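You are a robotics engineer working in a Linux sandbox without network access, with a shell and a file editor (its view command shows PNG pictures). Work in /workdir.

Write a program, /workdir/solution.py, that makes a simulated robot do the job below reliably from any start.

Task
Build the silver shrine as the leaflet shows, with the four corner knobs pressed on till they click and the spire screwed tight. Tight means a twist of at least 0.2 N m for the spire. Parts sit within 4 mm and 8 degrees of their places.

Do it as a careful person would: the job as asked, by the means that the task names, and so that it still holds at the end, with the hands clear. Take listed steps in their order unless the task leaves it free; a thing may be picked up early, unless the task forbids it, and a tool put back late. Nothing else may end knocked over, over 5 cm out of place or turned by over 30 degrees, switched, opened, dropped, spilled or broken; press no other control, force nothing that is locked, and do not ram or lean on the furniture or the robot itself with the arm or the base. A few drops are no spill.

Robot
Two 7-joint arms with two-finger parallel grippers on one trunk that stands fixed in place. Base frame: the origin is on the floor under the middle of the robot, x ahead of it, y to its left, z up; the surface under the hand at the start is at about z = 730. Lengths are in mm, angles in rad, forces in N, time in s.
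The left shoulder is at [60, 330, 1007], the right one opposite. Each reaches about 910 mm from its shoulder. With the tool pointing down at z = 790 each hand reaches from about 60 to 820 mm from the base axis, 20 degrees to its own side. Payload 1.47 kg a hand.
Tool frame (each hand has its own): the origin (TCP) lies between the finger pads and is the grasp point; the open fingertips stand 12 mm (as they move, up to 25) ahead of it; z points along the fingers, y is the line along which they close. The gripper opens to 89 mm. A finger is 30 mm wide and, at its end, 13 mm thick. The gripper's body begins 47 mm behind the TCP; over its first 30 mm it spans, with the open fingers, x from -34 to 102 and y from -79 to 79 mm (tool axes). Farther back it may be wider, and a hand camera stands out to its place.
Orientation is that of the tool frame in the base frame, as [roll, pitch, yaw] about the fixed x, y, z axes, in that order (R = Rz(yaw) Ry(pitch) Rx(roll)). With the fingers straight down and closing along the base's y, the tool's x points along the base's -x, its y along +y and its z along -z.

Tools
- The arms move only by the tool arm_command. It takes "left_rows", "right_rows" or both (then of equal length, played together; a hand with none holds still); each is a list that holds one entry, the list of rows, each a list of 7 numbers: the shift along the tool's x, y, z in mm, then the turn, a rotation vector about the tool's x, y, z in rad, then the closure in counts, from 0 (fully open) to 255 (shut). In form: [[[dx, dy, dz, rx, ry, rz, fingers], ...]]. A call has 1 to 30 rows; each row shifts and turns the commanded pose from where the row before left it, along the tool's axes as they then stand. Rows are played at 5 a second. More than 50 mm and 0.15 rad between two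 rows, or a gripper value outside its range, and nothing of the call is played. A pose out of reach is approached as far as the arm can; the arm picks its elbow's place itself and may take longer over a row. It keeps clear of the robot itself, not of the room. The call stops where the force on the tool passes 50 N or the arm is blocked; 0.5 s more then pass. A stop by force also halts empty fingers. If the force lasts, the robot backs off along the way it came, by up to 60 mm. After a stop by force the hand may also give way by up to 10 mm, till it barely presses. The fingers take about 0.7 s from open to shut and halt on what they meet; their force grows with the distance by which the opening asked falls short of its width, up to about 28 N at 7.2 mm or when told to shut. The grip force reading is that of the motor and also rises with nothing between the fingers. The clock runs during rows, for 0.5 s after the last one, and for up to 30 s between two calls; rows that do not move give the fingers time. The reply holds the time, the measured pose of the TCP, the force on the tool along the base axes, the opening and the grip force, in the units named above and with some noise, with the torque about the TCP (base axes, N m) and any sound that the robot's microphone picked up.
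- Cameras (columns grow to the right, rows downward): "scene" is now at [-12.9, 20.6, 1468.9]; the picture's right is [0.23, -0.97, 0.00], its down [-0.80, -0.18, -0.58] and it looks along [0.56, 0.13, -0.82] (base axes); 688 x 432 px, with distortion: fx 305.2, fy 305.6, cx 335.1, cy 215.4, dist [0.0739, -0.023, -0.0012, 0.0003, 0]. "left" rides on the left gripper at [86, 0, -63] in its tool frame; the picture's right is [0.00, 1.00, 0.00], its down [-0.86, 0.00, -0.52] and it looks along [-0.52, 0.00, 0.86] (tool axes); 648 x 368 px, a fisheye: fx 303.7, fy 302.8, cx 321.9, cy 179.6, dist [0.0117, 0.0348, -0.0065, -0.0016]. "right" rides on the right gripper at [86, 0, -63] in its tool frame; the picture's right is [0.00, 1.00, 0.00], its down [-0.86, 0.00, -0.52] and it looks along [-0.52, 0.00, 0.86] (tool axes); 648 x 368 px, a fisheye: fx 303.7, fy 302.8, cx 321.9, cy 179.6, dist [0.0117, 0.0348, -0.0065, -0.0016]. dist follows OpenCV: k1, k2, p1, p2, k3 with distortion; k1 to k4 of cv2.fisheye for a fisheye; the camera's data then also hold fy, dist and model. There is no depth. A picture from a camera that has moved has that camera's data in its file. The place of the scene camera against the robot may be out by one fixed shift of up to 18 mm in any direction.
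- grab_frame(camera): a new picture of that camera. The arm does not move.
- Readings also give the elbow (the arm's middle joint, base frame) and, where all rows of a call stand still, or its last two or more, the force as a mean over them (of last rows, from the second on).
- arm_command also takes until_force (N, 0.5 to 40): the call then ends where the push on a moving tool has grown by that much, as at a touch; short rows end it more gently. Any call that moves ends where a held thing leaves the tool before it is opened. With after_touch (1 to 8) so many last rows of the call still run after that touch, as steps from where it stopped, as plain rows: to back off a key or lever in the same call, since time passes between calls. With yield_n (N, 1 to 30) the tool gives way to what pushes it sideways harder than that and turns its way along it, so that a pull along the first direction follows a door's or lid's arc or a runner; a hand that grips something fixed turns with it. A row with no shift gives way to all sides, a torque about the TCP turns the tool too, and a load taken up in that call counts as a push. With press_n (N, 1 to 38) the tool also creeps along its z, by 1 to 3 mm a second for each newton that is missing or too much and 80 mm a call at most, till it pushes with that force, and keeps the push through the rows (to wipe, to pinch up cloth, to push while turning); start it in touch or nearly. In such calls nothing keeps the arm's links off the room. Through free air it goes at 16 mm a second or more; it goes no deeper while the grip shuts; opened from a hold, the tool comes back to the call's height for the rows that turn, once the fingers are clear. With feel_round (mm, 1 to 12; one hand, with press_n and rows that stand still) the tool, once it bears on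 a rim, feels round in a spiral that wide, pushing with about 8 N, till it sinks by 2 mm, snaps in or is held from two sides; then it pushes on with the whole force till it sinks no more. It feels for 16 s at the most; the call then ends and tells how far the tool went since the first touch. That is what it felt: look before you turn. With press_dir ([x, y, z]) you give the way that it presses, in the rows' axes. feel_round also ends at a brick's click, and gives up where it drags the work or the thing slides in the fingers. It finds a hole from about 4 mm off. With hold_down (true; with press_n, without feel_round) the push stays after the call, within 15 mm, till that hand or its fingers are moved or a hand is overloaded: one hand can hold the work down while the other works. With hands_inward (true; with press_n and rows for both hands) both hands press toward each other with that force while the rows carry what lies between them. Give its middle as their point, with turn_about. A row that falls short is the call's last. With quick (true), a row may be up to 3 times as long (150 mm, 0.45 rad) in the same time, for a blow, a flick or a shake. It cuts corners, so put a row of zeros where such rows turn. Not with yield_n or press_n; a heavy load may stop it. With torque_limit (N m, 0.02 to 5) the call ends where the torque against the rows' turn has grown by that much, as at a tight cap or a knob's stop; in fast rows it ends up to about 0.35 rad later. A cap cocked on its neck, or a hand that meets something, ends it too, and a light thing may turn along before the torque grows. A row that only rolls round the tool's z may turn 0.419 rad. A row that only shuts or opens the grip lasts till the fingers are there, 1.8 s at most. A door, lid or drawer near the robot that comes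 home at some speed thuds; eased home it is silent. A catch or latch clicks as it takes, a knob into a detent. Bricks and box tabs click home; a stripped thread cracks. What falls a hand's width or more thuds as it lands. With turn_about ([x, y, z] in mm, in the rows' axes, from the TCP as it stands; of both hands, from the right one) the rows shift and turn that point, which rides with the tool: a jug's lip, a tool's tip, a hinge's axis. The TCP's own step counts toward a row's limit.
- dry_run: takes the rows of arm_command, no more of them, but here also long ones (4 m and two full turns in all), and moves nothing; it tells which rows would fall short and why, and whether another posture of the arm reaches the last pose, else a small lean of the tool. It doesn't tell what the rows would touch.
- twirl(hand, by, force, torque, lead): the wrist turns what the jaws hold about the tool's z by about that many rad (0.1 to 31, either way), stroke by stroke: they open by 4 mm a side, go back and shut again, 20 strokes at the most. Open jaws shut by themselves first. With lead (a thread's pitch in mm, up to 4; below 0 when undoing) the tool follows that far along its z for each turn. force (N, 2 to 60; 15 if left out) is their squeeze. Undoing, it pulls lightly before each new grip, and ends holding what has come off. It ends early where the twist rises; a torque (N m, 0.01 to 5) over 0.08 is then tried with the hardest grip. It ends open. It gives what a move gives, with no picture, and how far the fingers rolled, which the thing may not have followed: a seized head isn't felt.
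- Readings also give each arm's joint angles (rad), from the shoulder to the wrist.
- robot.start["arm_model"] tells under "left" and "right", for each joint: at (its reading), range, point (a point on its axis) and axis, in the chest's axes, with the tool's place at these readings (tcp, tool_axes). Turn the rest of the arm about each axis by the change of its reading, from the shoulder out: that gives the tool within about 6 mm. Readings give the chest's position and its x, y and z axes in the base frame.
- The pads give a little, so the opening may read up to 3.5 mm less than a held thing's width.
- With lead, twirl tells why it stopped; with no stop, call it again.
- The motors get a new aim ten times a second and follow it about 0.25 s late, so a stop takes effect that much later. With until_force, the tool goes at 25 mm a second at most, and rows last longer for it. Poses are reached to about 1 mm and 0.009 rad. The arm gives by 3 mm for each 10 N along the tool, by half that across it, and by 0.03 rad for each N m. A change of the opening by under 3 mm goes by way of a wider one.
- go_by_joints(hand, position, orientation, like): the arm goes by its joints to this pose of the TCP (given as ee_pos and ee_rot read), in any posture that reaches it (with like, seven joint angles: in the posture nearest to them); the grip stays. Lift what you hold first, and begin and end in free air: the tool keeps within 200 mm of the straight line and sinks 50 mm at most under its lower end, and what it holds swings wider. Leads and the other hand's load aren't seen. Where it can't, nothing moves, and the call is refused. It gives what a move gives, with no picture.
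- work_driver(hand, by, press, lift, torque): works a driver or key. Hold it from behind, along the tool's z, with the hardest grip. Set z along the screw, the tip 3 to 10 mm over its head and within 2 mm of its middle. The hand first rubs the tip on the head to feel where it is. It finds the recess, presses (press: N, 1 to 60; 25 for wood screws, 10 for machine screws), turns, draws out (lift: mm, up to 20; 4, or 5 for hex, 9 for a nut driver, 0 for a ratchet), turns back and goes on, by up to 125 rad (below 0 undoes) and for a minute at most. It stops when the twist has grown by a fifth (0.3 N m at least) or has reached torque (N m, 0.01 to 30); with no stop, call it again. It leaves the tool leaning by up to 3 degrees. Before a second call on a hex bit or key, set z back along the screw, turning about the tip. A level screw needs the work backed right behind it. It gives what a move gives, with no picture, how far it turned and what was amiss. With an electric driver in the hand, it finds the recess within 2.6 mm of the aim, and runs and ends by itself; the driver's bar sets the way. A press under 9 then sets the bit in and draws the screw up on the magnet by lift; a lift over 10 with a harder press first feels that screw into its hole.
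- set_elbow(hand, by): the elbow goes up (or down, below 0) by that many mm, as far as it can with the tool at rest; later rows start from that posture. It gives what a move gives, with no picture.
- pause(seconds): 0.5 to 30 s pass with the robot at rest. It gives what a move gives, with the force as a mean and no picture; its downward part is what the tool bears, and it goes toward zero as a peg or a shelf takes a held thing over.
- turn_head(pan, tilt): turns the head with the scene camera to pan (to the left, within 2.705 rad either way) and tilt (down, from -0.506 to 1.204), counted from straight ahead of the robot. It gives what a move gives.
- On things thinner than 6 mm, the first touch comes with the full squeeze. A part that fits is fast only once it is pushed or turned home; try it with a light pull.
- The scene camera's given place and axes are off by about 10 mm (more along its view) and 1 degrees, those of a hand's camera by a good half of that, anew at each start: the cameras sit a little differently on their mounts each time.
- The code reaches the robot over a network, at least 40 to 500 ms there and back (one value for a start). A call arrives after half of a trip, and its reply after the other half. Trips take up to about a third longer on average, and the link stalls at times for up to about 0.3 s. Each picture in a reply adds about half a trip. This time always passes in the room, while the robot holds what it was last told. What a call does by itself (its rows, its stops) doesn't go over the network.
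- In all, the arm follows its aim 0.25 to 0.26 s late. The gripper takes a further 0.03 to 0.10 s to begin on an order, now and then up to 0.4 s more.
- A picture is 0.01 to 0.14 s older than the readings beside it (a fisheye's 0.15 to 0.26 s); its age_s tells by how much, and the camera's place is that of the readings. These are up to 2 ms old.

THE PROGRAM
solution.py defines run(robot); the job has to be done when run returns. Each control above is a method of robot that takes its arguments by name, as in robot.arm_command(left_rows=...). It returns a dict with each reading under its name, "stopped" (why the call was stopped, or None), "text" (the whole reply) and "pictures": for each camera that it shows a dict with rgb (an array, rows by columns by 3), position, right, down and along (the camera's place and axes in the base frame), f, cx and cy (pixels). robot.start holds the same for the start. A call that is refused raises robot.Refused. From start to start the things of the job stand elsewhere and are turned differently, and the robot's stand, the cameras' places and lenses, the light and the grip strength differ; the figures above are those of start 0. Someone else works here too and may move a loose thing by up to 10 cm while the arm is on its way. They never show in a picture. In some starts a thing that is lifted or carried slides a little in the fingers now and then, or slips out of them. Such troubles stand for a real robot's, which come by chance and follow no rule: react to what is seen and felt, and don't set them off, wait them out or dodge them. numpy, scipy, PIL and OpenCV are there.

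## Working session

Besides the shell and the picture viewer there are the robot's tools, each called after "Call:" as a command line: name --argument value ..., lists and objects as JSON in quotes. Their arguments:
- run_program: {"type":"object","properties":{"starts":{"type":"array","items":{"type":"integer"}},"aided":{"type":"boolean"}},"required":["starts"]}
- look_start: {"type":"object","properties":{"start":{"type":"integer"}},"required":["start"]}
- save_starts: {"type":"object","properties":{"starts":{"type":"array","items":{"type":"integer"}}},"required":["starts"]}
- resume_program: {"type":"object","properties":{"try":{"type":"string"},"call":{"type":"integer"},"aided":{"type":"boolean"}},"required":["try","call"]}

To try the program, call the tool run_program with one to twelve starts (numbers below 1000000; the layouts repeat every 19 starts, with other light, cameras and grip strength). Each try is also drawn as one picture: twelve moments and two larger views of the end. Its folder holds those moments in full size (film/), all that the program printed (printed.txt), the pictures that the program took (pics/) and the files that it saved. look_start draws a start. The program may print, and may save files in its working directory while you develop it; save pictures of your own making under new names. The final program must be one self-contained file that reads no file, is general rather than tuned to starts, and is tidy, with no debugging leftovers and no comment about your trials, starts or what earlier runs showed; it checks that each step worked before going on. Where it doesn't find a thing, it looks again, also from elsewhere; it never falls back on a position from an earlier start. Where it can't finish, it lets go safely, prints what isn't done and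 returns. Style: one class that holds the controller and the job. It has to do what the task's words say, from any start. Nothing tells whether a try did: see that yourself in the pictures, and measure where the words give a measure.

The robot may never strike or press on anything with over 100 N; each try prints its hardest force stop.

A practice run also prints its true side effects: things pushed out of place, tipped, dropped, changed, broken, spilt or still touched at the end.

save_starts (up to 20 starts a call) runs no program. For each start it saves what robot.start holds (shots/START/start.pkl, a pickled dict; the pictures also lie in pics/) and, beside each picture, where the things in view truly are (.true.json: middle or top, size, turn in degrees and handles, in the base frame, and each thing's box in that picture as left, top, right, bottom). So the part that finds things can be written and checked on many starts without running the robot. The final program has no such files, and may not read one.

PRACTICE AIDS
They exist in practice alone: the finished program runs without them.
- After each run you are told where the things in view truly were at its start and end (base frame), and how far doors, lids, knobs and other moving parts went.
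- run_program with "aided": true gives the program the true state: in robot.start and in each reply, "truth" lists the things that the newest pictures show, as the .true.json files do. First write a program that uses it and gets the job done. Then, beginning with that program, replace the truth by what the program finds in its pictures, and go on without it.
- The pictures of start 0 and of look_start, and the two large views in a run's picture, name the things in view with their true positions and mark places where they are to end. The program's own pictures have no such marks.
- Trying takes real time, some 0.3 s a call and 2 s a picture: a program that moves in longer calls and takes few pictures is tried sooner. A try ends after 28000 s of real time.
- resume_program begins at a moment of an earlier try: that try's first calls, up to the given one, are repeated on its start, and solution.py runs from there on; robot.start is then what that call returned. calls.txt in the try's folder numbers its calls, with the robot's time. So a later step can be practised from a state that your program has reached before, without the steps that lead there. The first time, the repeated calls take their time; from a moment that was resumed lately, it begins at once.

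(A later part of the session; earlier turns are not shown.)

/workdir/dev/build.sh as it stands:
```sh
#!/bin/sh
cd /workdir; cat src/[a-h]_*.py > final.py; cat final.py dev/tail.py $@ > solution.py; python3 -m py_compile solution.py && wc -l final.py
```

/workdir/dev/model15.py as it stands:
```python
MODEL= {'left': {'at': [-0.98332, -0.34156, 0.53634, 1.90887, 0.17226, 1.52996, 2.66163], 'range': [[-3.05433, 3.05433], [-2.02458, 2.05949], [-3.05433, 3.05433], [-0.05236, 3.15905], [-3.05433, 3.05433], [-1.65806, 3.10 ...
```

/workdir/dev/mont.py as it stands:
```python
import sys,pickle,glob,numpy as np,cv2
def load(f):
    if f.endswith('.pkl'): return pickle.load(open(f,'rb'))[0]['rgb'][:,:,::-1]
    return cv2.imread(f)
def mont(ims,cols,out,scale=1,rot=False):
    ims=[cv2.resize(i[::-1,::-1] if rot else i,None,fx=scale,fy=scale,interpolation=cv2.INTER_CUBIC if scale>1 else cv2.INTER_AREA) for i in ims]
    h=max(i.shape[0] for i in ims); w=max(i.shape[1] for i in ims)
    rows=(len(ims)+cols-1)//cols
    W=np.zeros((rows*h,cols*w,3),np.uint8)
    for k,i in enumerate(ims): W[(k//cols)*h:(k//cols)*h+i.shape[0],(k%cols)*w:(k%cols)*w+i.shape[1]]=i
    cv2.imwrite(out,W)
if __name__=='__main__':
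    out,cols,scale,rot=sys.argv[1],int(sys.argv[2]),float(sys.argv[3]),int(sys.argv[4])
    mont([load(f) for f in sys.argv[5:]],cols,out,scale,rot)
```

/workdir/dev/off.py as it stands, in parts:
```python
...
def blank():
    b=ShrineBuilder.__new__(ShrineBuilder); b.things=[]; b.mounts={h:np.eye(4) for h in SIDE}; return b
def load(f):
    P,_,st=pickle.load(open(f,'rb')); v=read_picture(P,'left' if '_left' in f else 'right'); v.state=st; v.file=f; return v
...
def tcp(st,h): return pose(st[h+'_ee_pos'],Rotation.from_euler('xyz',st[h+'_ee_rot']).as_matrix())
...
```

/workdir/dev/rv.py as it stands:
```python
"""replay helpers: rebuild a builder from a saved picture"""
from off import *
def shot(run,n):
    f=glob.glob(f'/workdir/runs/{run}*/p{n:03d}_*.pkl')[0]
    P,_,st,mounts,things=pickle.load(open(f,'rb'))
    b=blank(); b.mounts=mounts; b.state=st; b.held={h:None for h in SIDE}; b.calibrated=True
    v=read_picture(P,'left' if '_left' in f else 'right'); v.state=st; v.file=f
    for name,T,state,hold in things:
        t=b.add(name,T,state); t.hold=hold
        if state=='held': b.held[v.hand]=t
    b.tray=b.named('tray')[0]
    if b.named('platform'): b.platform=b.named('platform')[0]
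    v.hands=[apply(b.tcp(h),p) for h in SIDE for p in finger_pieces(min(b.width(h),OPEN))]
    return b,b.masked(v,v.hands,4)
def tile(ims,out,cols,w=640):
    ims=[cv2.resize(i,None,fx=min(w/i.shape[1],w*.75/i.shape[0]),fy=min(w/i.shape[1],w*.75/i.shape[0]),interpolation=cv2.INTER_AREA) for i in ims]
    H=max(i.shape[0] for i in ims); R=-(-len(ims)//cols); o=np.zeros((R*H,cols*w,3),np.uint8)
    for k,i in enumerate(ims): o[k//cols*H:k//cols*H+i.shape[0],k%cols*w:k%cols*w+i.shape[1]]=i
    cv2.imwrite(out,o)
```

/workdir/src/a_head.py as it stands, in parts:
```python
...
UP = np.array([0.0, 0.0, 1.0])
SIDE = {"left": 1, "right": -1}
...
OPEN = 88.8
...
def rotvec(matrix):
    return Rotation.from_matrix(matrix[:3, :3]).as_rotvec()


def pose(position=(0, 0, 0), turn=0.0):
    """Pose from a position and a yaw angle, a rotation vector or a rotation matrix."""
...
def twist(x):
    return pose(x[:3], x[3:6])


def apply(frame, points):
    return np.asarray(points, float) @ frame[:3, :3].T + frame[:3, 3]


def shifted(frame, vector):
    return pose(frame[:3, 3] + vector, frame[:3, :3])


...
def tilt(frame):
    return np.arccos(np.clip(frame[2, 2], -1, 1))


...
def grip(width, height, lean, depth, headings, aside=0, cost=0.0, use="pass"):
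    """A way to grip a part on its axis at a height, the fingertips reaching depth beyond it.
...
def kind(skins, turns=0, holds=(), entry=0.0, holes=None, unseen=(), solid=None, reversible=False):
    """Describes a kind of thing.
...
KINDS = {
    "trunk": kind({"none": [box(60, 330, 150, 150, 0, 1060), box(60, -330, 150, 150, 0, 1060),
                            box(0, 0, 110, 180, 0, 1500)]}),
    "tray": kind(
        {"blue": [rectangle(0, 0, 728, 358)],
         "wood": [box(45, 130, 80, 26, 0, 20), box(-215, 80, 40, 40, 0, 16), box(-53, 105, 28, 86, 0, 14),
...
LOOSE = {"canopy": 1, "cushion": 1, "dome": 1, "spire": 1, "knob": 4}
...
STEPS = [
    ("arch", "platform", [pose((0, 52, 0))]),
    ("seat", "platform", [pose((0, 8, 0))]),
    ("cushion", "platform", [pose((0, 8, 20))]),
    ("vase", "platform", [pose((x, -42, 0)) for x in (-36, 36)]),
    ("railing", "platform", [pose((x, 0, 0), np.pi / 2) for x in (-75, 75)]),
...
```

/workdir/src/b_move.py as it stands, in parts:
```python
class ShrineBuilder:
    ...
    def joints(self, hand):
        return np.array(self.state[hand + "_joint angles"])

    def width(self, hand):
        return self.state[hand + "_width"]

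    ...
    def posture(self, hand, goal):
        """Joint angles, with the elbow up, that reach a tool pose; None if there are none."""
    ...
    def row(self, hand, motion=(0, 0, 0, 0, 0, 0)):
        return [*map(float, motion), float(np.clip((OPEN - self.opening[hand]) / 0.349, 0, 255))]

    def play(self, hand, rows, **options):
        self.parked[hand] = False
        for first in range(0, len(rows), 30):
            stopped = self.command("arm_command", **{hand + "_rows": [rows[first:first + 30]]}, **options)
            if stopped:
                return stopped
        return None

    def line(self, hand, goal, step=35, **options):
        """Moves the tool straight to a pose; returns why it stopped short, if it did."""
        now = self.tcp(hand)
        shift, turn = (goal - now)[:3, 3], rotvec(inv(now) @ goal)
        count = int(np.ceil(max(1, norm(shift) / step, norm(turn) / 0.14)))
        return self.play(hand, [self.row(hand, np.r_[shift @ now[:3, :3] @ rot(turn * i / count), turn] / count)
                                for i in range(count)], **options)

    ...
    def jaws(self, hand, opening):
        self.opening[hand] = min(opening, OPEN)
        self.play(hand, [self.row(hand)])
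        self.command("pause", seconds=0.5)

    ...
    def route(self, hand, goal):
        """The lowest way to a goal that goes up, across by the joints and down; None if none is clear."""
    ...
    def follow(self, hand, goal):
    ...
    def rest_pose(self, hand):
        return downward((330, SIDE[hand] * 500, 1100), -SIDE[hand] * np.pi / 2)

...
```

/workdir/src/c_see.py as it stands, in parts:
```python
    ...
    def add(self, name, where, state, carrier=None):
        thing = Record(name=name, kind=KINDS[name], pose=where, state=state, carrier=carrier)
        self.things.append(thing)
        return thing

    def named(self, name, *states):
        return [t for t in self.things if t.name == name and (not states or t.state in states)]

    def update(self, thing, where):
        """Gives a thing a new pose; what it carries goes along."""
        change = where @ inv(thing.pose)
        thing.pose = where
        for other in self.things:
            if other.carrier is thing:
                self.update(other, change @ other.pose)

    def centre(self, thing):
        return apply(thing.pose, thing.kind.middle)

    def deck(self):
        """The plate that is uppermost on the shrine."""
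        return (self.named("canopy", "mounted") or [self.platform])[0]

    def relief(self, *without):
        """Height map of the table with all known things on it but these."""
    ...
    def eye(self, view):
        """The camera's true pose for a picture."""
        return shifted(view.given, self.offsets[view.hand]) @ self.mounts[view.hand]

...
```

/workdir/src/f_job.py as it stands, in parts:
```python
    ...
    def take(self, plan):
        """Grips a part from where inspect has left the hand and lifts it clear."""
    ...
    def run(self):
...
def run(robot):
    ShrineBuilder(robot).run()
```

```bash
        if fit.score < 0.12 or (part.state == "loose" and fit.scores[-1] < 0.08):
            part.state, part.carrier = "lost", None
            return False
        suits = near(part.pose, fit.pose, 6, 0.15)
        part.pose = fit.pose
        return suits

    def close_on(self, part, move, tool):
        """Shuts the fingers on a part whose grip is at that tool pose; False if it is not between them."""
        slack = inv(self.tcp(move.hand)) @ tool
        self.jaws(move.hand, 0)
        if abs(self.width(move.hand) - move.grip.width) > 2.5:
            self.jaws(move.hand, move.grip.width + move.spare)
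            return False
        part.hold = twist((slack[0, 3], 0, slack[2, 3], 0, rotvec(slack)[1], 0)) @ inv(move.tool)
        part.state, part.carrier, part.grip, self.held[move.hand] = "held", None, move.grip, part
        return True

    def take(self, plan):
        """Grips a part from where inspect has left the hand and lifts it clear."""
        hand, part = plan.take.hand, plan.part
        tool = part.pose @ plan.take.tool
        hover = shifted(tool, self.rise(part, tool) * approach(tool))
        self.jaws(hand, plan.take.grip.width + plan.take.spare)
        if not (self.trim(hand, hover, 1.5)
                and not self.line(hand, shifted(tool, 3 * approach(tool)), step=10, until_force=5)
                and self.trim(hand, tool) and self.close_on(part, plan.take, tool)):
            self.line(hand, hover, step=10, until_force=10)
            self.snags.append((hand, tool))
            part.state, part.carrier = "seen", None
            raise RuntimeError(f"the {part.name} could not be gripped")
        stuck = self.line(hand, shifted(self.tcp(hand), 25 * UP), step=5, until_force=15)
        if stuck or self.line(hand, shifted(self.tcp(hand), 20 * UP), step=10) or not self.holds(hand):
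            raise RuntimeError(f"the {part.name} did not come up")

    def hand_over(self, plan):
        """Gives the held part to the other hand."""
        giver, taker, part = plan.take.hand, plan.put.hand, plan.part
        back = pose((0, 0, -80))
        self.jaws(taker, plan.put.grip.width + plan.put.spare)
        self.travel(giver, plan.meeting @ inv(part.hold))
        tool = self.tcp(giver) @ part.hold @ plan.put.tool
        self.travel(taker, tool @ back)
        if (self.line(taker, tool, step=10, until_force=5) or not self.trim(taker, tool)
                or not self.holds(giver) or not self.close_on(part, plan.put, tool)):
            self.line(taker, tool @ back, step=10)
            self.snags.append((taker, tool))
            raise RuntimeError(f"the {part.name} could not be handed over")
        self.held[giver] = None
        part.pose = pose(self.centre(part), (plan.base.pose @ plan.target)[:3, :3]) @ pose(-part.kind.middle)
        self.jaws(giver, plan.take.grip.width + 10)
        self.line(giver, self.tcp(giver) @ back, step=10, until_force=8)
        self.park(giver)

    def glance(self, hand):
        """Checks with one picture that the shrine is where it was measured, and corrects by a little."""
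        deck = self.deck()
        fit = self.refine(deck.kind, deck.pose, [self.photograph(hand)], (1.5, 1.5, 0.3, 0.002, 0.002, 0.008),
                          (2.5, 1.5, 1.2), self.relief(deck))
        if fit.score < 0.12 or not near(fit.pose, deck.pose, 2, 0.02):
            return False
        self.move_shrine(fit.pose, 0.5)
        return True

    def sink(self, hand, goal, feel):
        """Lowers a held part into its place, feeling for it if need be; True once it sits."""
        entry = self.held[hand].kind.entry

        def gap():
            return self.tcp(hand)[2, 3] - goal[2, 3]

        def push(force):
            return self.line(hand, shifted(self.tcp(hand), -(gap() + 7) * UP), step=2, until_force=force)

        start = shifted(goal, (entry + 4) * UP)
        if self.line(hand, start, step=8, until_force=5) or not self.trim(hand, start, 0.4):
            return False
        for height in np.arange(entry - 16, 3, -20):
            if self.line(hand, shifted(goal, height * UP), step=2, until_force=5):
                break
        touched = self.line(hand, shifted(goal, -7 * UP), step=2, until_force=5)
        if touched and gap() > 1.5 and self.holds(hand):
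            push(10)
        inside, axes = max(3, entry - 4.5), self.tcp(hand)[:3, :3]
        if touched and gap() > inside and self.holds(hand):
            circles = np.vstack([np.zeros(3), *[ring(0, 0, radius, corners=8) for radius in (0.8, 1.4)], np.zeros((2, 3))])
            self.play(hand, [self.row(hand, (*step, 0, 0, 0)) for step in np.diff(circles, axis=0) @ axes],
                      press_n=6, press_dir=(-axes[2]).tolist())
            if feel and gap() > inside and self.holds(hand):
                self.play(hand, [self.row(hand)] * 2, press_n=8, feel_round=4, press_dir=(-axes[2]).tolist())
            if gap() < inside and self.holds(hand):
                push(6)
        return bool(touched) and gap() < inside and self.holds(hand)

    def put(self, plan):
        """Carries the held part to its place and seats it; the fingers stay on it."""
        hand, part = plan.put.hand, plan.part
        blind = part.name == "canopy" or plan.base is self.tray

        def goal(height=0.0):
            return shifted(plan.base.pose @ plan.target @ inv(part.hold), height * UP)

        hover = part.kind.entry + 25
        for attempt in range(1 if blind else 3):
            self.travel(hand, goal(hover))
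            if not blind and not self.glance(hand):
                self.measure_shrine(hand)
                self.travel(hand, goal(hover))
            self.sounds.clear()
            if self.sink(hand, goal(), attempt > 0):
                return
            if not self.holds(hand):
                break
            self.line(hand, goal(hover), step=5, until_force=15)
        self.snags.append((hand, goal()))
        raise RuntimeError(f"the {part.name} did not go into its place")

    def click(self, hand):
        """Presses a knob down until it clicks."""
        for force in (10, 18, 28):
            if self.heard("snap"):
                return
            self.line(hand, shifted(self.tcp(hand), -12 * UP), step=2, until_force=force)
        if not self.heard("snap"):
            raise RuntimeError("a knob did not click")

    def release(self, hand, spare, state):
        """Opens the fingers on a part that is borne by something else, and lifts the hand off it."""
        part, tool = self.held[hand], self.tcp(hand)
        self.jaws(hand, part.grip.width + spare)
        part.pose, part.state, self.held[hand] = tool @ part.hold, state, None
        self.line(hand, shifted(tool, self.rise(part, tool) * approach(tool)), step=10, until_force=8)

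    def put_back(self, hand):
        """Sets the held part down where it was taken."""
        part = self.held[hand]
        spot = resting(self.relief(), part.pose[None, :3, 3], part.kind.points @ part.pose[:3, :3].T)[0]
        tool = pose(spot, part.pose[:3, :3]) @ inv(part.hold)
        self.travel(hand, shifted(tool, 25 * UP))
        self.line(hand, shifted(tool, -25 * UP), step=3, until_force=4)
        self.release(hand, 10, "seen")

    def brace(self, hand, canopy):
        """Bears down on the canopy with two fingertips, so that a twist cannot wring it off its pillars."""
        side = np.sign(apply(inv(canopy.pose), self.shoulder(hand))[0])
        self.jaws(hand, 40)
        for lean in (0.95, 0.8, 1.1):
            tool = (downward(apply(canopy.pose, (side * 64, 0, 12)), bearing(side * canopy.pose[:, 0]), -lean)
                    @ pose((-15, 0, -fingertip(40))))
            close = shifted(tool, 8 * UP)
            far = close @ pose((0, 0, -110))
            if self.posture(hand, close) is not None and self.follow(hand, far):
                break
        else:
            raise RuntimeError("the canopy cannot be held")
        if (self.line(hand, close, step=15, until_force=6)
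                or not self.line(hand, shifted(tool, -8 * UP), step=2, until_force=4)):
            raise RuntimeError("the canopy was not met where it had been seen")
        self.play(hand, [self.row(hand)] * 8, press_n=18, hold_down=True, press_dir=(-self.tcp(hand)[2, :3]).tolist())
        return close, far

    def screw(self, plan):
        """Screws the spire tight while the other hand holds the canopy."""
        hand, helper = plan.put.hand, OTHER[plan.put.hand]
        way_back = self.brace(helper, plan.base)
        tight = False
        for by in (30, 15, 3, 3):
            self.command("twirl", hand=hand, by=by, lead=1, force=28, torque=0.25)
            tight = "torque asked for" in self.state["text"]
            if tight:
                break
        self.opening[hand] = self.width(hand)
        for frame in way_back:
            self.line(helper, frame, step=10)
        if not tight:
            raise RuntimeError("the spire is not tight")

    # ------------------------------------------------------------------- job

    def carry(self, plan):
        """Carries out a plan, from the grip to the check that the part sits."""
        hand, part = plan.put.hand, plan.part
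        self.take(plan)
        if plan.meeting is not None:
            self.hand_over(plan)
        self.put(plan)
        if plan.base is self.tray:
            self.release(hand, plan.put.spare, "seen")
            return
        if part.name == "knob":
            self.click(hand)
        if part.name == "spire":
            self.screw(plan)
        self.release(hand, min(plan.put.spare, 10), "mounted")
        part.pose, part.carrier, part.place = plan.base.pose @ plan.target, plan.base, plan.place
        self.check(part, self.measure_shrine(hand, [self.photograph(hand)]))

    def check(self, part, views):
        pass

    def advance(self, name, base, places, attempt):
        """Gets one more part of a kind toward one of its free places."""
        for part in self.named(name, "lost"):
            if part.state == "lost":
                self.seek(part, 0.5 * (attempt % 3 - 1))
        for part in self.named(name, "seen"):
            self.examine(part)
        on_shrine = [part for part in self.named(name, "loose")
                     if norm((self.centre(part) - base.pose[:3, 3])[:2]) < 110 and self.centre(part)[2] > MAT_Z + 30]
        parts = on_shrine or self.named(name, "loose") or self.named(name, "racked")
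        if not parts:
            raise RuntimeError(f"the {name} was not found")
        plan = self.plan(parts, base, places)
        if plan is None:
            for part in parts:
                part.state = "seen" if part.state == "loose" else part.state
            raise RuntimeError(f"there is no way to bring the {name} to its place")
        if name == "canopy":
            self.measure_shrine(plan.put.hand)
        if self.inspect(plan):
            self.carry(plan)

    def free_hands(self):
        """After a mishap, sets down what is still held and notes what has slipped out."""
        for hand in sorted(SIDE, key=lambda h: self.held[h] is not None):
            part = self.held[hand]
            if part and self.holds(hand):
                self.park(OTHER[hand])
                self.put_back(hand)
            elif part:
                part.pose, part.state, self.held[hand] = self.tcp(hand) @ part.hold, "lost", None

    def mount(self, name, base, places):
        """Does one step of the leaflet."""
        for attempt in range(2 * len(places) + 6):
            free = [p for p in places if not any(t.place is p for t in self.named(name, "mounted"))]
            if not free:
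                return
            try:
                self.free_hands()
                self.advance(name, base, free, attempt)
            except RuntimeError as error:
                print("Trouble:", error)
        raise RuntimeError(f"the {name} could not be mounted")

    def run(self):
        try:
            self.explore()
            for name, base, places in STEPS:
                self.mount(name, self.named(base)[0], places)
            for hand in SIDE:
                self.park(hand)
        except RuntimeError as error:
            print("Not done:", error)


def run(robot):
    ShrineBuilder(robot).run()
E
python3 - <<'E'
p='/workdir/src/a_head.py'; s=open(p).read()
s=s.replace('''def heights(relief, points):
    """The relief's height under each point."""
    cells = np.clip(np.rint(points[..., :2] - MAP_CORNER).astype(int), 0, np.array(MAP_SHAPE) - 1)
    return relief[cells[..., 0], cells[..., 1]]
''','''def cell_of(points):
    cells = np.clip(np.rint(points[..., :2] - MAP_CORNER).astype(int), 0, np.array(MAP_SHAPE) - 1)
    return cells[..., 0], cells[..., 1]


def heights(relief, points):
    """The relief's height under each point."""
    return relief[cell_of(points)]
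''')
s=s.replace('''def kind(skins''','''def mismatch(shape, turn):
    """A cost for mounting a part turned by this much about its axis."""
    return np.where(np.cos(turn * shape.turns) < 0.999, np.inf, 0.4 * (shape.turns == 2) * (np.cos(turn) < 0))


def kind(skins''',1)
open(p,'w').write(s)
E
sh dev/build.sh
```

```text
1565 final.py
```

```bash
cd /workdir && cat > dev/kin.py <<'E'
"""kinematic dry run of the whole job on a saved layout"""
from off import *
from model15 import MODEL
class Rb:
    Refused=ValueError
    start={'arm_model':MODEL,'chest position':[0,0,1007.1],'chest axes':np.eye(3).tolist()}
class Kin(ShrineBuilder):
    def __init__(s,world):
        super().__init__(Rb); s.calibrated=True; s.out=[]; s.calls=0; s.w={h:0 for h in SIDE}
        s.add('trunk',np.eye(4),'fixed')
        for n,T,st in world: s.add(n,T,st)
        s.tray=s.named('tray')[0]; s.platform=s.named('platform')[0]
        for h in SIDE: s.set(h,s.rest_pose(h)); s.state[h+'_width']=OPEN
    def set(s,h,T,q=None):
        s.state[h+'_ee_pos']=T[:3,3]; s.state[h+'_ee_rot']=Rotation.from_matrix(T[:3,:3]).as_euler('xyz')
        q=s.posture(h,T) if q is None else q
        if q is None: s.out.append('NOIK %s %s'%(h,np.round(T[:3,3])))
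        else: s.state[h+'_joint angles']=q
    def command(s,tool,**k):
        s.calls+=1; s.state['text']='torque asked for'
        if tool=='go_by_joints': s.set(k['hand'],pose(k['position'],Rotation.from_euler('xyz',k['orientation']).as_matrix()),np.array(k['like']))
        if tool=='arm_command':
            for h in SIDE:
                if h+'_rows' in k:
                    T=s.tcp(h)
                    for r in k[h+'_rows'][0]: T=T@twist(np.array(r[:6]))
                    s.set(h,T); s.state[h+'_width']=s.opening[h] or s.w[h]
            if k.get('until_force')==4: return 'touch'
    def photograph(s,hand): return 1
    def refine(s,shape,guess,*a,**k): return Record(pose=guess,score=1,scores=[1])
    def settle(s,shape,guess,*a,**k): return Record(pose=guess,score=1,scores=[1])
    def examine(s,p): p.state='loose'
    def sink(s,hand,goal,*a): s.line(hand,goal); return True
    def click(s,h): pass
    def close_on(s,part,move,tool): s.w[move.hand]=move.grip.width; return super().close_on(part,move,tool)
    def plan(s,*a,**k):
        t=time.time(); p=super().plan(*a,**k)
        if p: s.out.append('%s%s%.1f%s%s%s%s'%(p.part.name[:3],p.take.hand[0].upper(),p.cost,'' if not p.take.grip.lean else '/%.2f'%p.take.grip.lean,'>ST' if p.base is s.tray else '','>HO' if p.meeting is not None else '','(%ds)'%(time.time()-t) if time.time()-t>5 else ''))
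        else: raise LookupError('no plan %s (%ds)'%(a[0][0].name,time.time()-t))
        return p
    def seek(s,*a): raise LookupError('lost')
    def brace(s,h,c):
        s.w[h]=0; r=super().brace(h,c); s.out.append('brace %s'%np.round(s.joints(h),1)); return r
    def mount(s,name,*a):
        try: super().mount(name,*a)
        except (RuntimeError,LookupError) as e:
            s.out.append('FAIL %s'%e); s.held={h:None for h in SIDE}
if __name__=='__main__':
  for n in map(int,sys.argv[1:]):
    t0=time.time(); b=Kin(pickle.load(open(f'/workdir/data/world{n}.pkl','rb')))
    b.explore=lambda:None; b.run(); print(n,'%.0fs'%(time.time()-t0),' '.join(b.out),flush=True)
E
sed -i 's/b.mounts={h:np.eye(4) for h in SIDE}; return b/b.mounts={h:np.eye(4) for h in SIDE}; b.offsets={h:np.zeros(3) for h in SIDE}; return b/' dev/off.py
cd dev; export OMP_NUM_THREADS=1 OPENBLAS_NUM_THREADS=1; python3 -c "
from off import *
print({k:len(v.grips) for k,v in KINDS.items()})"; timeout 550 python3 kin.py 15
```

```text
{'trunk': 0, 'tray': 0, 'leaflet': 0, 'platform': 0, 'arch': 169, 'seat': 170, 'cushion': 154, 'vase': 99, 'railing': 122, 'pillar': 179, 'canopy': 78, 'knob': 59, 'gable': 109, 'dome': 102, 'spire': 71}
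15 120s arcR0.3 seaL0.9 cusL0.5 vasL0.1 vasR0.9 raiR0.6 raiR0.7 pilL0.2 pilR0.2 pilL0.3 pilR0.1 canL0.2 knoL0.9(18s) knoL0.9(5s) knoL2.0 knoL2.7>ST(16s) knoL0.8 gabL1.7 gabL1.7 domL0.9 spiL0.3 brace [ 0.7 -0.1 -0.   2.5  1.6  0.7  0.9]
```

```bash
cd /workdir && cat > dev/tail.py <<'E'


# ======== development harness ========
import pickle, time, traceback
np.set_printoptions(linewidth=200,suppress=True,precision=1)
TN={'arch':'red arch','seat':'lotus seat','cushion':'velvet cushion','vase':'little vase','dome':'shrine dome','platform':'shrine platform'}
def f2(x): return '['+' '.join('%.2f'%v for v in x)+']'
def short(T): return '%s t%d'%(np.round(T[:3,3]).astype(int),np.degrees(tilt(T)))
class Dev(ShrineBuilder):
    n=0; pics=0; t0=time.time(); c0=time.process_time(); DROP={}
    def log(s,*a):
        with open('log.txt','a') as f: print('%d %.0fs'%(s.n,s.state['t']),*a,file=f)
    @classmethod
    def restore(c,robot,path):
        d=pickle.load(open(path,'rb')); s=c(robot); T=d.pop('things'); d.pop('arms'); d.pop('chest'); vars(s).update(d)
        s.things=[Record(**t) for t in T]
        for t in s.things:
            t.kind=KINDS[t.name]; t.carrier=None if t.carrier is None else s.things[t.carrier]
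            if getattr(t,'place',None) is not None: t.place=[p for n,_,P in STEPS if n==t.name for p in P if np.allclose(p,t.place)][0]
        s.tray=s.named('tray')[0]; s.platform=s.named('platform')[0]; s.explore=lambda:None; return s
    def command(s,tool,**k):
        s.n+=1
        try: r=super().command(tool,**k)
        except s.robot.Refused as e: s.log('REFUSED',tool,str(e)[:150]); raise
        st=s.state
        if s.sounds and s.sounds!=getattr(s,'_snd',None): s.log('HEARD',s.sounds[-1])
        s._snd=list(s.sounds)
        if r and 'as much as was asked' not in r: s.log('STOP',tool,r[:140])
        if tool=='twirl' or k.get('feel_round'): s.log(tool,st['text'].split('head pan')[1][22:].replace('\n','; ')[:300])
        return r
    def photograph(s,hand):
        g=s.robot.grab_frame; keep={}
        class R:
            Refused=s.robot.Refused
            def __getattr__(_,n): return getattr(real,n)
            def grab_frame(_,**k): keep.update(g(**k)); return keep
        real=s.robot; s.robot=R()
        try: v=super().photograph(hand)
        finally: s.robot=real
        s.n+=1; s.pics+=1; v.id=s.pics
        if 'truth' in keep: s.state['truth']=keep['truth']
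        P=dict(keep['pictures'][hand])
        pickle.dump((P,s.offsets,{k:x for k,x in s.state.items() if k not in('pictures','arm_model')},s.mounts,[(t.name,t.pose,t.state,getattr(t,'hold',None)) for t in s.things]),open(f'p{s.pics:03d}_{hand}_.pkl','wb'))
        return v
    def snapshot(s,tag):
        pickle.dump({k:v for k,v in vars(s).items() if k not in('robot','state','things','held','tray','platform','last','postures','explore')}|{'things':[{k:(v if k not in('kind','carrier','place') else None if k=='kind' or v is None else [i for i,u in enumerate(s.things) if u is v][0] if k=='carrier' else v) for k,v in vars(t).items()} for t in s.things]},open(f'snap_{s.n}_{tag}.pkl','wb'))
    def true(s,p,T=None):
        L=[t for t in s.state.get('truth',[]) if t['name']==TN.get(p.name,p.name) or p.name in t['name']]
        if not L: return ''
        c=apply(p.pose if T is None else T,p.kind.middle-(0,11,6) if p.name=='platform' else p.kind.middle); t=min(L,key=lambda t:norm(c-t['centre']))
        return 'TRUE %s t%s'%(c-t['centre'],t['tilt']) if norm(c-t['centre'])<25 else 'TRUE? %s'%[(t['centre'],t['tilt']) for t in L if len(L)<3]
    def fit_with_mounts(s,*a):
        f=super().fit_with_mounts(*a); s.log('mounts %.2f min %.2f n %d'%(f.score,np.nanmin(f.scores),len(f.scores)),f.pose[:3,3],f.offsets['left']); return f
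    def find_lost(s,views):
        lost=[t for t in s.things if t.state=='lost']; super().find_lost(views)
        s.log('found p%d'%s.pics,' '.join('%s %s;'%(t.name,short(t.pose)) if t.state!='lost' else t.name+' MISSING;' for t in lost))
    def refine(s,*a,**k): s.last=super().refine(*a,**k); return s.last
    def settle(s,*a,**k): s.last=super().settle(*a,**k); return s.last
    def identify(s,*a,**k): s.last=super().identify(*a,**k); return s.last
    def examine(s,p):
        a=s.centre(p); super().examine(p); s.log('examine p%d'%s.pics,p.name,p.state,'%.2f'%s.last.score,short(p.pose),'moved',s.centre(p)-a,s.true(p))
    def advance(s,name,*a):
        s.snapshot(name)
        try: super().advance(name,*a)
        except RuntimeError as e: s.log('TROUBLE',e); raise
    def plan(s,parts,*a,**k):
        p=super().plan(parts,*a,**k)
        if p: s.log('PLAN',p.part.name,p.take.hand,'cost %.1f lean %.2f spare %d'%(p.cost,p.take.grip.lean,p.take.spare),short(p.part.pose),'->','STATION' if p.base is s.tray else p.place[:2,3],'HANDOVER' if p.meeting is not None else '','cpu %.0f real %.0f'%(time.process_time()-s.c0,time.time()-s.t0))
        return p
    def inspect(s,plan):
        a=plan.part.pose; r=super().inspect(plan); p=plan.part
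        s.log('  inspect p%d'%s.pics,r,'%.2f'%s.last.score,f2(s.last.scores),'moved',(p.pose-a)[:3,3],'t%.0f'%np.degrees(tilt(p.pose)),s.true(p)); return r
    def close_on(s,part,move,tool):
        r=super().close_on(part,move,tool)
        if not r or abs(s.width(move.hand)-move.grip.width)>1.2: s.log('  close',r,s.width(move.hand))
        return r
    def glance(s,hand):
        a=s.deck().pose; r=super().glance(hand); s.log('  glance p%d'%s.pics,r,'%.2f'%s.last.score,(s.last.pose-a)[:3,3],'yaw %.1f'%np.degrees(rotvec(inv(a)@s.last.pose)[2])); return r
    def track_shrine(s,views):
        a=s.deck().pose; r=super().track_shrine(views); b=s.deck().pose
        s.log('  track p%d'%s.pics,r,'%.2f'%s.last.score,f2(s.last.scores),(b-a)[:2,3],'yaw %.1f'%np.degrees(rotvec(inv(a)@b)[2]),s.true(s.deck())); return r
    def check(s,part,views):
        f=s.refine(part.kind,part.pose,views,(1,1,1,.03,.03,.03),(2.5,1.5,1.2),s.relief(part)); s.log('  check %.2f'%f.score,f2(f.scores),(f.pose-part.pose)[:3,3],s.true(part))
        return super().check(part,views)
    def sink(s,hand,goal,feel):
        part=s.held[hand]; t=s.true(part,s.tcp(hand)@part.hold); n=s.n
        r=super().sink(hand,goal,feel); s.log('  sink',bool(r),(s.tcp(hand)-goal)[:3,3],'calls',s.n-n,'w',s.width(hand),'held',t); return r
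    def put(s,plan):
        name,hand=plan.part.name,plan.put.hand
        if s.DROP.get(name):
            s.DROP[name]-=1; rng=np.random.default_rng(int(1000*s.state['t'])); now=s.tcp(hand)
            goal=shifted(plan.base.pose@plan.target@inv(plan.part.hold),(plan.part.kind.entry+25)*UP); out,back,_=s.route(hand,goal)
            mid=shifted(back,rng.uniform(0,1)*(out-back)[:3,3]); s.line(hand,out)
            if s.posture(hand,mid) is not None: s.follow(hand,mid)
            s.opening[hand]=plan.put.grip.width+6; v=rng.normal(size=2)*6; s.play(hand,[s.row(hand,(*v,0,0,0,0))]*3); s.jaws(hand,0); s.log('INJECTED DROP',name,short(s.tcp(hand)@plan.part.hold))
        super().put(plan)
def go(d):
    try: d.run()
    except Exception: d.log(traceback.format_exc()); print(traceback.format_exc()[-700:])
    d.log('END cpu %.0f real %.0f'%(time.process_time()-d.c0,time.time()-d.t0))
def run(robot): go(Dev(robot))
E
sed -i 's/P,_,st,mounts,things=pickle.load(open(f,.rb.))/P,offs,st,mounts,things=pickle.load(open(f,"rb"))/; s/b=blank(); b.mounts=mounts;/b=blank(); b.offsets=offs or b.offsets; b.mounts=mounts;/' dev/rv.py
python3 - <<'E'
p='/workdir/dev/rv.py'; s=open(p).read()
s=s.replace("    return b,b.masked","    v.hands+=[apply(b.tcp(h)@t.hold,p) for h,t in b.held.items() if t for p in t.kind.pieces]\n    return b,b.masked")
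open(p,'w').write(s)
E
sh dev/build.sh; cd dev; export OMP_NUM_THREADS=1 OPENBLAS_NUM_THREADS=1; cat > t5.py <<'E'
from rv import *
for run in sys.argv[1:]:
    n=max(int(os.path.basename(f)[1:4]) for f in glob.glob(f'/workdir/runs/{run}/p*_.pkl') if not any(t[0]=='knob' for t in pickle.load(open(f,'rb'))[4]))
    b,_=shot(run,n+1); V=[shot(run,i)[1] for i in range(1,n+1)]
    old=[(t.name,np.round(b.centre(t)),int(np.degrees(tilt(t.pose)))) for t in b.things if t.name in LOOSE]
    for t in b.things:
        if t.name in LOOSE: t.state='lost'
    t0=time.time(); b.find_lost(V); print(run,'%.0fs'%(time.time()-t0))
    for t in b.things:
        if t.name in LOOSE: print('  ',t.name,t.state,np.round(b.centre(t)),int(np.degrees(tilt(t.pose))),'old',min(old,key=lambda o:norm(o[1]-b.centre(t))))
E
python3 t5.py 020_start105
```

```text
1565 final.pyTraceback (most recent call last):
  File "/workdir/dev/t5.py", line 4, in <module>
    b,_=shot(run,n+1); V=[shot(run,i)[1] for i in range(1,n+1)]
                          ~~~~^^^^^^^
  File "/workdir/dev/rv.py", line 11, in shot
    b.tray=b.named('tray')[0]
           ~~~~~~~~~~~~~~~^^^
IndexError: list index out of range
```

```bash
cd /workdir/dev; export OMP_NUM_THREADS=1 OPENBLAS_NUM_THREADS=1; sed -i "s/    b.tray=b.named('tray')\[0\]/    b.tray=(b.named('tray') or [None])[0]/" rv.py; sed -i 's/V=\[shot(run,i)\[1\] for i in range(1,n+1)\]/V=[shot(run,i)[1] for i in range(1,n+1)]; V=[b.masked(v,v.hands,4) for v in V]/' t5.py; (python3 t5.py 020_start105 > /tmp/o1 2>&1 &  python3 t5.py 020_start100 >/tmp/o2 2>&1; wait); cat /tmp/o1 /tmp/o2
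```

```text
020_start105 96s
   canopy loose [392. 342. 789.] 0 old ('canopy', array([392., 342., 789.]), 0)
   cushion seen [655. 368. 747.] 21 old ('cushion', array([655., 368., 747.]), 21)
   dome seen [525. 242. 767.] 0 old ('dome', array([526., 242., 767.]), 0)
   spire seen [625. 125. 767.] 0 old ('spire', array([625., 125., 767.]), 0)
   knob seen [ 307. -301.  745.] 0 old ('knob', array([ 307., -301.,  745.]), 0)
   knob seen [ 366. -291.  745.] 0 old ('knob', array([ 366., -291.,  745.]), 0)
   knob seen [ 403. -295.  735.] 114 old ('knob', array([ 404., -287.,  745.]), 0)
   knob seen [ 508. -202.  760.] 0 old ('knob', array([ 507., -202.,  760.]), 0)
020_start100 79s
   canopy loose [431. 219. 788.] 0 old ('canopy', array([431., 219., 788.]), 0)
   cushion seen [589.  65. 755.] 0 old ('cushion', array([589.,  65., 755.]), 0)
   dome seen [641. 271. 767.] 0 old ('dome', array([641., 271., 767.]), 0)
   spire seen [676.   8. 767.] 0 old ('spire', array([676.,   8., 767.]), 0)
   knob seen [ 315. -451.  741.] 26 old ('knob', array([ 314., -454.,  739.]), 1)
   knob seen [ 487. -352.  761.] 18 old ('knob', array([ 487., -353.,  761.]), 0)
   knob seen [ 396. -421.  760.] 16 old ('knob', array([ 396., -421.,  761.]), 0)
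   knob seen [ 353. -262.  761.] 0 old ('knob', array([ 352., -262.,  761.]), 0)
```

Call:
run_program --starts '[15,100,105,114]' --aided true

```text
start 15: the program ran to its end; ended at 2671 s after 1472 calls; force stops 0; side effects: none; picture: runs/022_start15/film.png
truly, at the start (base frame, mm): shrine platform middle [342.0, 111.0, 763.0], turned -90.0 degrees; pillar middle [514.0, -43.0, 820.0], turned -90.0 degrees; pillar middle [515.0, -98.0, 820.0], turned -90.0 degrees; pillar middle [515.0, -153.0, 820.0], turned -90.0 degrees; pillar middle [515.0, -208.0, 820.0], turned -90.0 degrees; railing middle [334.0, -74.0, 772.0], turned -90.0 degrees; railing middle [335.0, -184.0, 772.0], turned -90.0 degrees; red arch middle [524.0, 67.0, 802.0], turned -90.0 degrees; lotus seat middle [472.0, 327.0, 768.0], turned -90.0 degrees; velvet cushion middle [538.0, 230.0, 754.0], turned 63.0 degrees; little vase middle [471.0, 165.0, 769.0], turned -90.0 degrees; little vase middle [525.0, 165.0, 769.0], turned -90.0 degrees; canopy middle [304.0, 311.0, 788.0], turned -173.0 degrees; shrine dome middle [462.0, 422.0, 766.0], turned -90.0 degrees; gable middle [414.0, -73.0, 778.0], turned -90.0 degrees; gable middle [415.0, -183.0, 778.0], turned -90.0 degrees
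truly, at the end (base frame, mm): shrine platform middle [343.0, 112.0, 763.0], turned -90.0 degrees; pillar middle [302.0, 187.0, 836.0], turned 0.0 degrees; pillar middle [406.0, 188.0, 836.0], turned 0.0 degrees; pillar middle [407.0, 38.0, 836.0], turned 0.0 degrees; pillar middle [303.0, 37.0, 836.0], turned 1.0 degrees; railing middle [354.0, 187.0, 788.0], turned 1.0 degrees; red arch middle [406.0, 113.0, 818.0], turned -89.0 degrees; lotus seat middle [363.0, 112.0, 788.0], turned 91.0 degrees; little vase middle [312.0, 76.0, 791.0], turned -44.0 degrees; little vase middle [312.0, 148.0, 791.0], turned -135.0 degrees; canopy middle [354.0, 113.0, 929.0], turned -90.0 degrees; shrine dome middle [354.0, 112.0, 943.0], turned -127.0 degrees; gable middle [302.0, 113.0, 911.0], turned -89.0 degrees; gable middle [406.0, 113.0, 911.0], turned -90.0 degrees; corner knob middle [302.0, 187.0, 913.0], turned 5.0 degrees; corner knob middle [406.0, 188.0, 913.0], turned 32.0 degrees
Trouble: the canopy did not go into its place
Trouble: the dome was not found
Not done: the spire could not be mounted

start 100: the program ran to its end; ended at 3726 s after 1995 calls; force stops 0; side effects: none; picture: runs/022_start100/film.png
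truly, at the start (base frame, mm): shrine platform middle [452.0, -59.0, 763.0], turned -91.0 degrees; pillar middle [621.0, -215.0, 820.0], turned -91.0 degrees; pillar middle [621.0, -270.0, 820.0], turned -91.0 degrees; pillar middle [620.0, -325.0, 820.0], turned -91.0 degrees; pillar middle [620.0, -380.0, 820.0], turned -91.0 degrees; railing middle [441.0, -244.0, 772.0], turned -91.0 degrees; railing middle [440.0, -354.0, 772.0], turned -91.0 degrees; red arch middle [633.0, -105.0, 802.0], turned -91.0 degrees; lotus seat middle [585.0, 155.0, 768.0], turned -91.0 degrees; velvet cushion middle [589.0, 65.0, 754.0], turned -91.0 degrees; little vase middle [581.0, -7.0, 769.0], turned -91.0 degrees; little vase middle [635.0, -8.0, 769.0], turned -91.0 degrees; canopy middle [431.0, 218.0, 788.0], turned 45.0 degrees; shrine dome middle [640.0, 271.0, 766.0], turned 160.0 degrees; gable middle [521.0, -244.0, 778.0], turned -91.0 degrees; gable middle [520.0, -354.0, 778.0], turned -91.0 degrees
truly, at the end (base frame, mm): shrine platform middle [453.0, -59.0, 763.0], turned -90.0 degrees; pillar middle [412.0, -133.0, 836.0], turned -179.0 degrees; pillar middle [516.0, 16.0, 836.0], turned 180.0 degrees; pillar middle [412.0, 16.0, 836.0], turned 0.0 degrees; pillar middle [515.0, -135.0, 836.0], turned 0.0 degrees; railing middle [464.0, -134.0, 788.0], turned 0.0 degrees; railing middle [464.0, 16.0, 788.0], turned 0.0 degrees; red arch middle [516.0, -59.0, 818.0], turned -90.0 degrees; lotus seat middle [472.0, -59.0, 788.0], turned 104.0 degrees; velvet cushion middle [473.0, -59.0, 810.0], turned -121.0 degrees; little vase middle [422.0, -95.0, 791.0], turned -61.0 degrees; little vase middle [422.0, -22.0, 791.0], turned -150.0 degrees; canopy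 middle [464.0, -59.0, 929.0], turned -90.0 degrees; shrine dome middle [465.0, -59.0, 943.0], turned 149.0 degrees; gable middle [516.0, -60.0, 911.0], turned -90.0 degrees; gable middle [412.0, -59.0, 911.0], turned -90.0 degrees
Trouble: the canopy did not go into its place
Trouble: the canopy did not go into its place
Trouble: the canopy did not go into its place
Trouble: the canopy did not go into its place
Trouble: the canopy was not found again
Trouble: the canopy was not found again
Trouble: the canopy was not found again
Trouble: the spire is not tight
Trouble: the spire was not found
Trouble: the spire was not found
Trouble: the spire was not found
Trouble: the spire was not found
Trouble: the spire was not found
Trouble: the spire was not found
Trouble: the spire was not found
Not done: the spire could not be mounted

start 105: the program ran to its end; ended at 893 s after 416 calls; force stops 0; side effects: none; picture: runs/022_start105/film.png
truly, at the start (base frame, mm): shrine platform middle [377.0, 91.0, 763.0], turned 174.0 degrees; pillar middle [572.0, -53.0, 820.0], turned -90.0 degrees; pillar middle [572.0, -108.0, 820.0], turned -90.0 degrees; pillar middle [572.0, -163.0, 820.0], turned -90.0 degrees; pillar middle [572.0, -218.0, 820.0], turned -90.0 degrees; railing middle [392.0, -83.0, 772.0], turned -90.0 degrees; railing middle [392.0, -193.0, 772.0], turned -90.0 degrees; red arch middle [582.0, 57.0, 802.0], turned -90.0 degrees; lotus seat middle [532.0, 317.0, 768.0], turned -90.0 degrees; velvet cushion middle [655.0, 368.0, 747.0], turned 70.0 degrees; little vase middle [530.0, 154.0, 769.0], turned -90.0 degrees; little vase middle [584.0, 154.0, 769.0], turned -90.0 degrees; canopy middle [392.0, 342.0, 788.0],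 turned -90.0 degrees; shrine dome middle [525.0, 242.0, 766.0], turned -97.0 degrees; gable middle [472.0, -83.0, 778.0], turned -90.0 degrees; gable middle [472.0, -193.0, 778.0], turned -90.0 degrees
truly, at the end (base frame, mm): shrine platform middle [377.0, 91.0, 763.0], turned 174.0 degrees; pillar middle [572.0, -53.0, 820.0], turned -90.0 degrees; pillar middle [572.0, -108.0, 820.0], turned -90.0 degrees; pillar middle [572.0, -163.0, 820.0], turned -90.0 degrees; pillar middle [572.0, -218.0, 820.0], turned -90.0 degrees; railing middle [392.0, -83.0, 772.0], turned -90.0 degrees; railing middle [392.0, -193.0, 772.0], turned -90.0 degrees; red arch middle [370.0, 28.0, 818.0], turned 174.0 degrees; lotus seat middle [375.0, 72.0, 788.0], turned -51.0 degrees; velvet cushion middle [375.0, 72.0, 810.0], turned -6.0 degrees; little vase middle [530.0, 154.0, 769.0], turned -90.0 degrees; little vase middle [506.0, 98.0, 756.0], turned -36.0 degrees; canopy middle [392.0, 342.0, 788.0], turned -90.0 degrees; shrine dome middle [525.0, 242.0, 766.0], turned -97.0 degrees; gable middle [472.0, -83.0, 778.0], turned -90.0 degrees; gable middle [472.0, -193.0, 778.0], turned -90.0 degrees
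Trouble: the left hand was stopped on its way: stopped (left hand): the held thing left the tool; the commanded pose is now the measured one
Trouble: there is no way to bring the vase to its place
Trouble: there is no way to bring the vase to its place
Trouble: there is no way to bring the vase to its place
Trouble: there is no way to bring the vase to its place
Trouble: there is no way to bring the vase to its place
Trouble: there is no way to bring the vase to its place
Trouble: there is no way to bring the vase to its place
Trouble: there is no way to bring the vase to its place
Trouble: there is no way to bring the vase to its place
Not done: the vase could not be mounted

start 114: the program ran to its end; ended at 1707 s after 988 calls; force stops 0; side effects: sh canopy is still touched; picture: runs/022_start114/film.png
truly, at the start (base frame, mm): shrine platform middle [427.0, 143.0, 763.0], turned 178.0 degrees; pillar middle [618.0, -9.0, 820.0], turned -89.0 degrees; pillar middle [619.0, -64.0, 820.0], turned -89.0 degrees; pillar middle [620.0, -119.0, 820.0], turned -89.0 degrees; pillar middle [620.0, -174.0, 820.0], turned -89.0 degrees; railing middle [438.0, -41.0, 772.0], turned -89.0 degrees; railing middle [440.0, -151.0, 772.0], turned -89.0 degrees; red arch middle [627.0, 101.0, 802.0], turned -89.0 degrees; lotus seat middle [573.0, 361.0, 768.0], turned -89.0 degrees; velvet cushion middle [645.0, 272.0, 754.0], turned -69.0 degrees; little vase middle [573.0, 198.0, 769.0], turned -89.0 degrees; little vase middle [627.0, 199.0, 769.0], turned -89.0 degrees; canopy middle [414.0, 387.0, 788.0], turned 128.0 degrees; shrine dome middle [639.0, 512.0, 766.0], turned -144.0 degrees; gable middle [518.0, -40.0, 778.0], turned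 -89.0 degrees; gable middle [520.0, -150.0, 778.0], turned -89.0 degrees
truly, at the end (base frame, mm): shrine platform middle [427.0, 143.0, 763.0], turned 178.0 degrees; pillar middle [503.0, 182.0, 836.0], turned -2.0 degrees; pillar middle [501.0, 78.0, 836.0], turned -2.0 degrees; pillar middle [353.0, 185.0, 836.0], turned -91.0 degrees; pillar middle [351.0, 82.0, 836.0], turned -2.0 degrees; railing middle [352.0, 133.0, 788.0], turned -91.0 degrees; red arch middle [425.0, 80.0, 818.0], turned 178.0 degrees; lotus seat middle [427.0, 123.0, 788.0], turned -2.0 degrees; velvet cushion middle [426.0, 122.0, 810.0], turned -90.0 degrees; little vase middle [392.0, 174.0, 791.0], turned -108.0 degrees; little vase middle [464.0, 173.0, 791.0], turned -47.0 degrees; canopy middle [425.0, 138.0, 971.0], turned -1.0 degrees; shrine dome middle [639.0, 512.0, 766.0], turned -144.0 degrees; gable middle [518.0, -40.0, 778.0], turned -89.0 degrees; gable middle [520.0, -150.0, 778.0], turned -89.0 degrees; corner knob middle [613.0, 27.0, 760.0], turned 176.0 degrees
Trouble: the canopy did not go into its place
Trouble: the canopy did not go into its place
Trouble: the canopy did not go into its place
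Trouble: the canopy did not go into its place
Trouble: the canopy did not go into its place
Trouble: the canopy did not go into its place
Trouble: the canopy did not go into its place
Not done: the canopy could not be mounted
```

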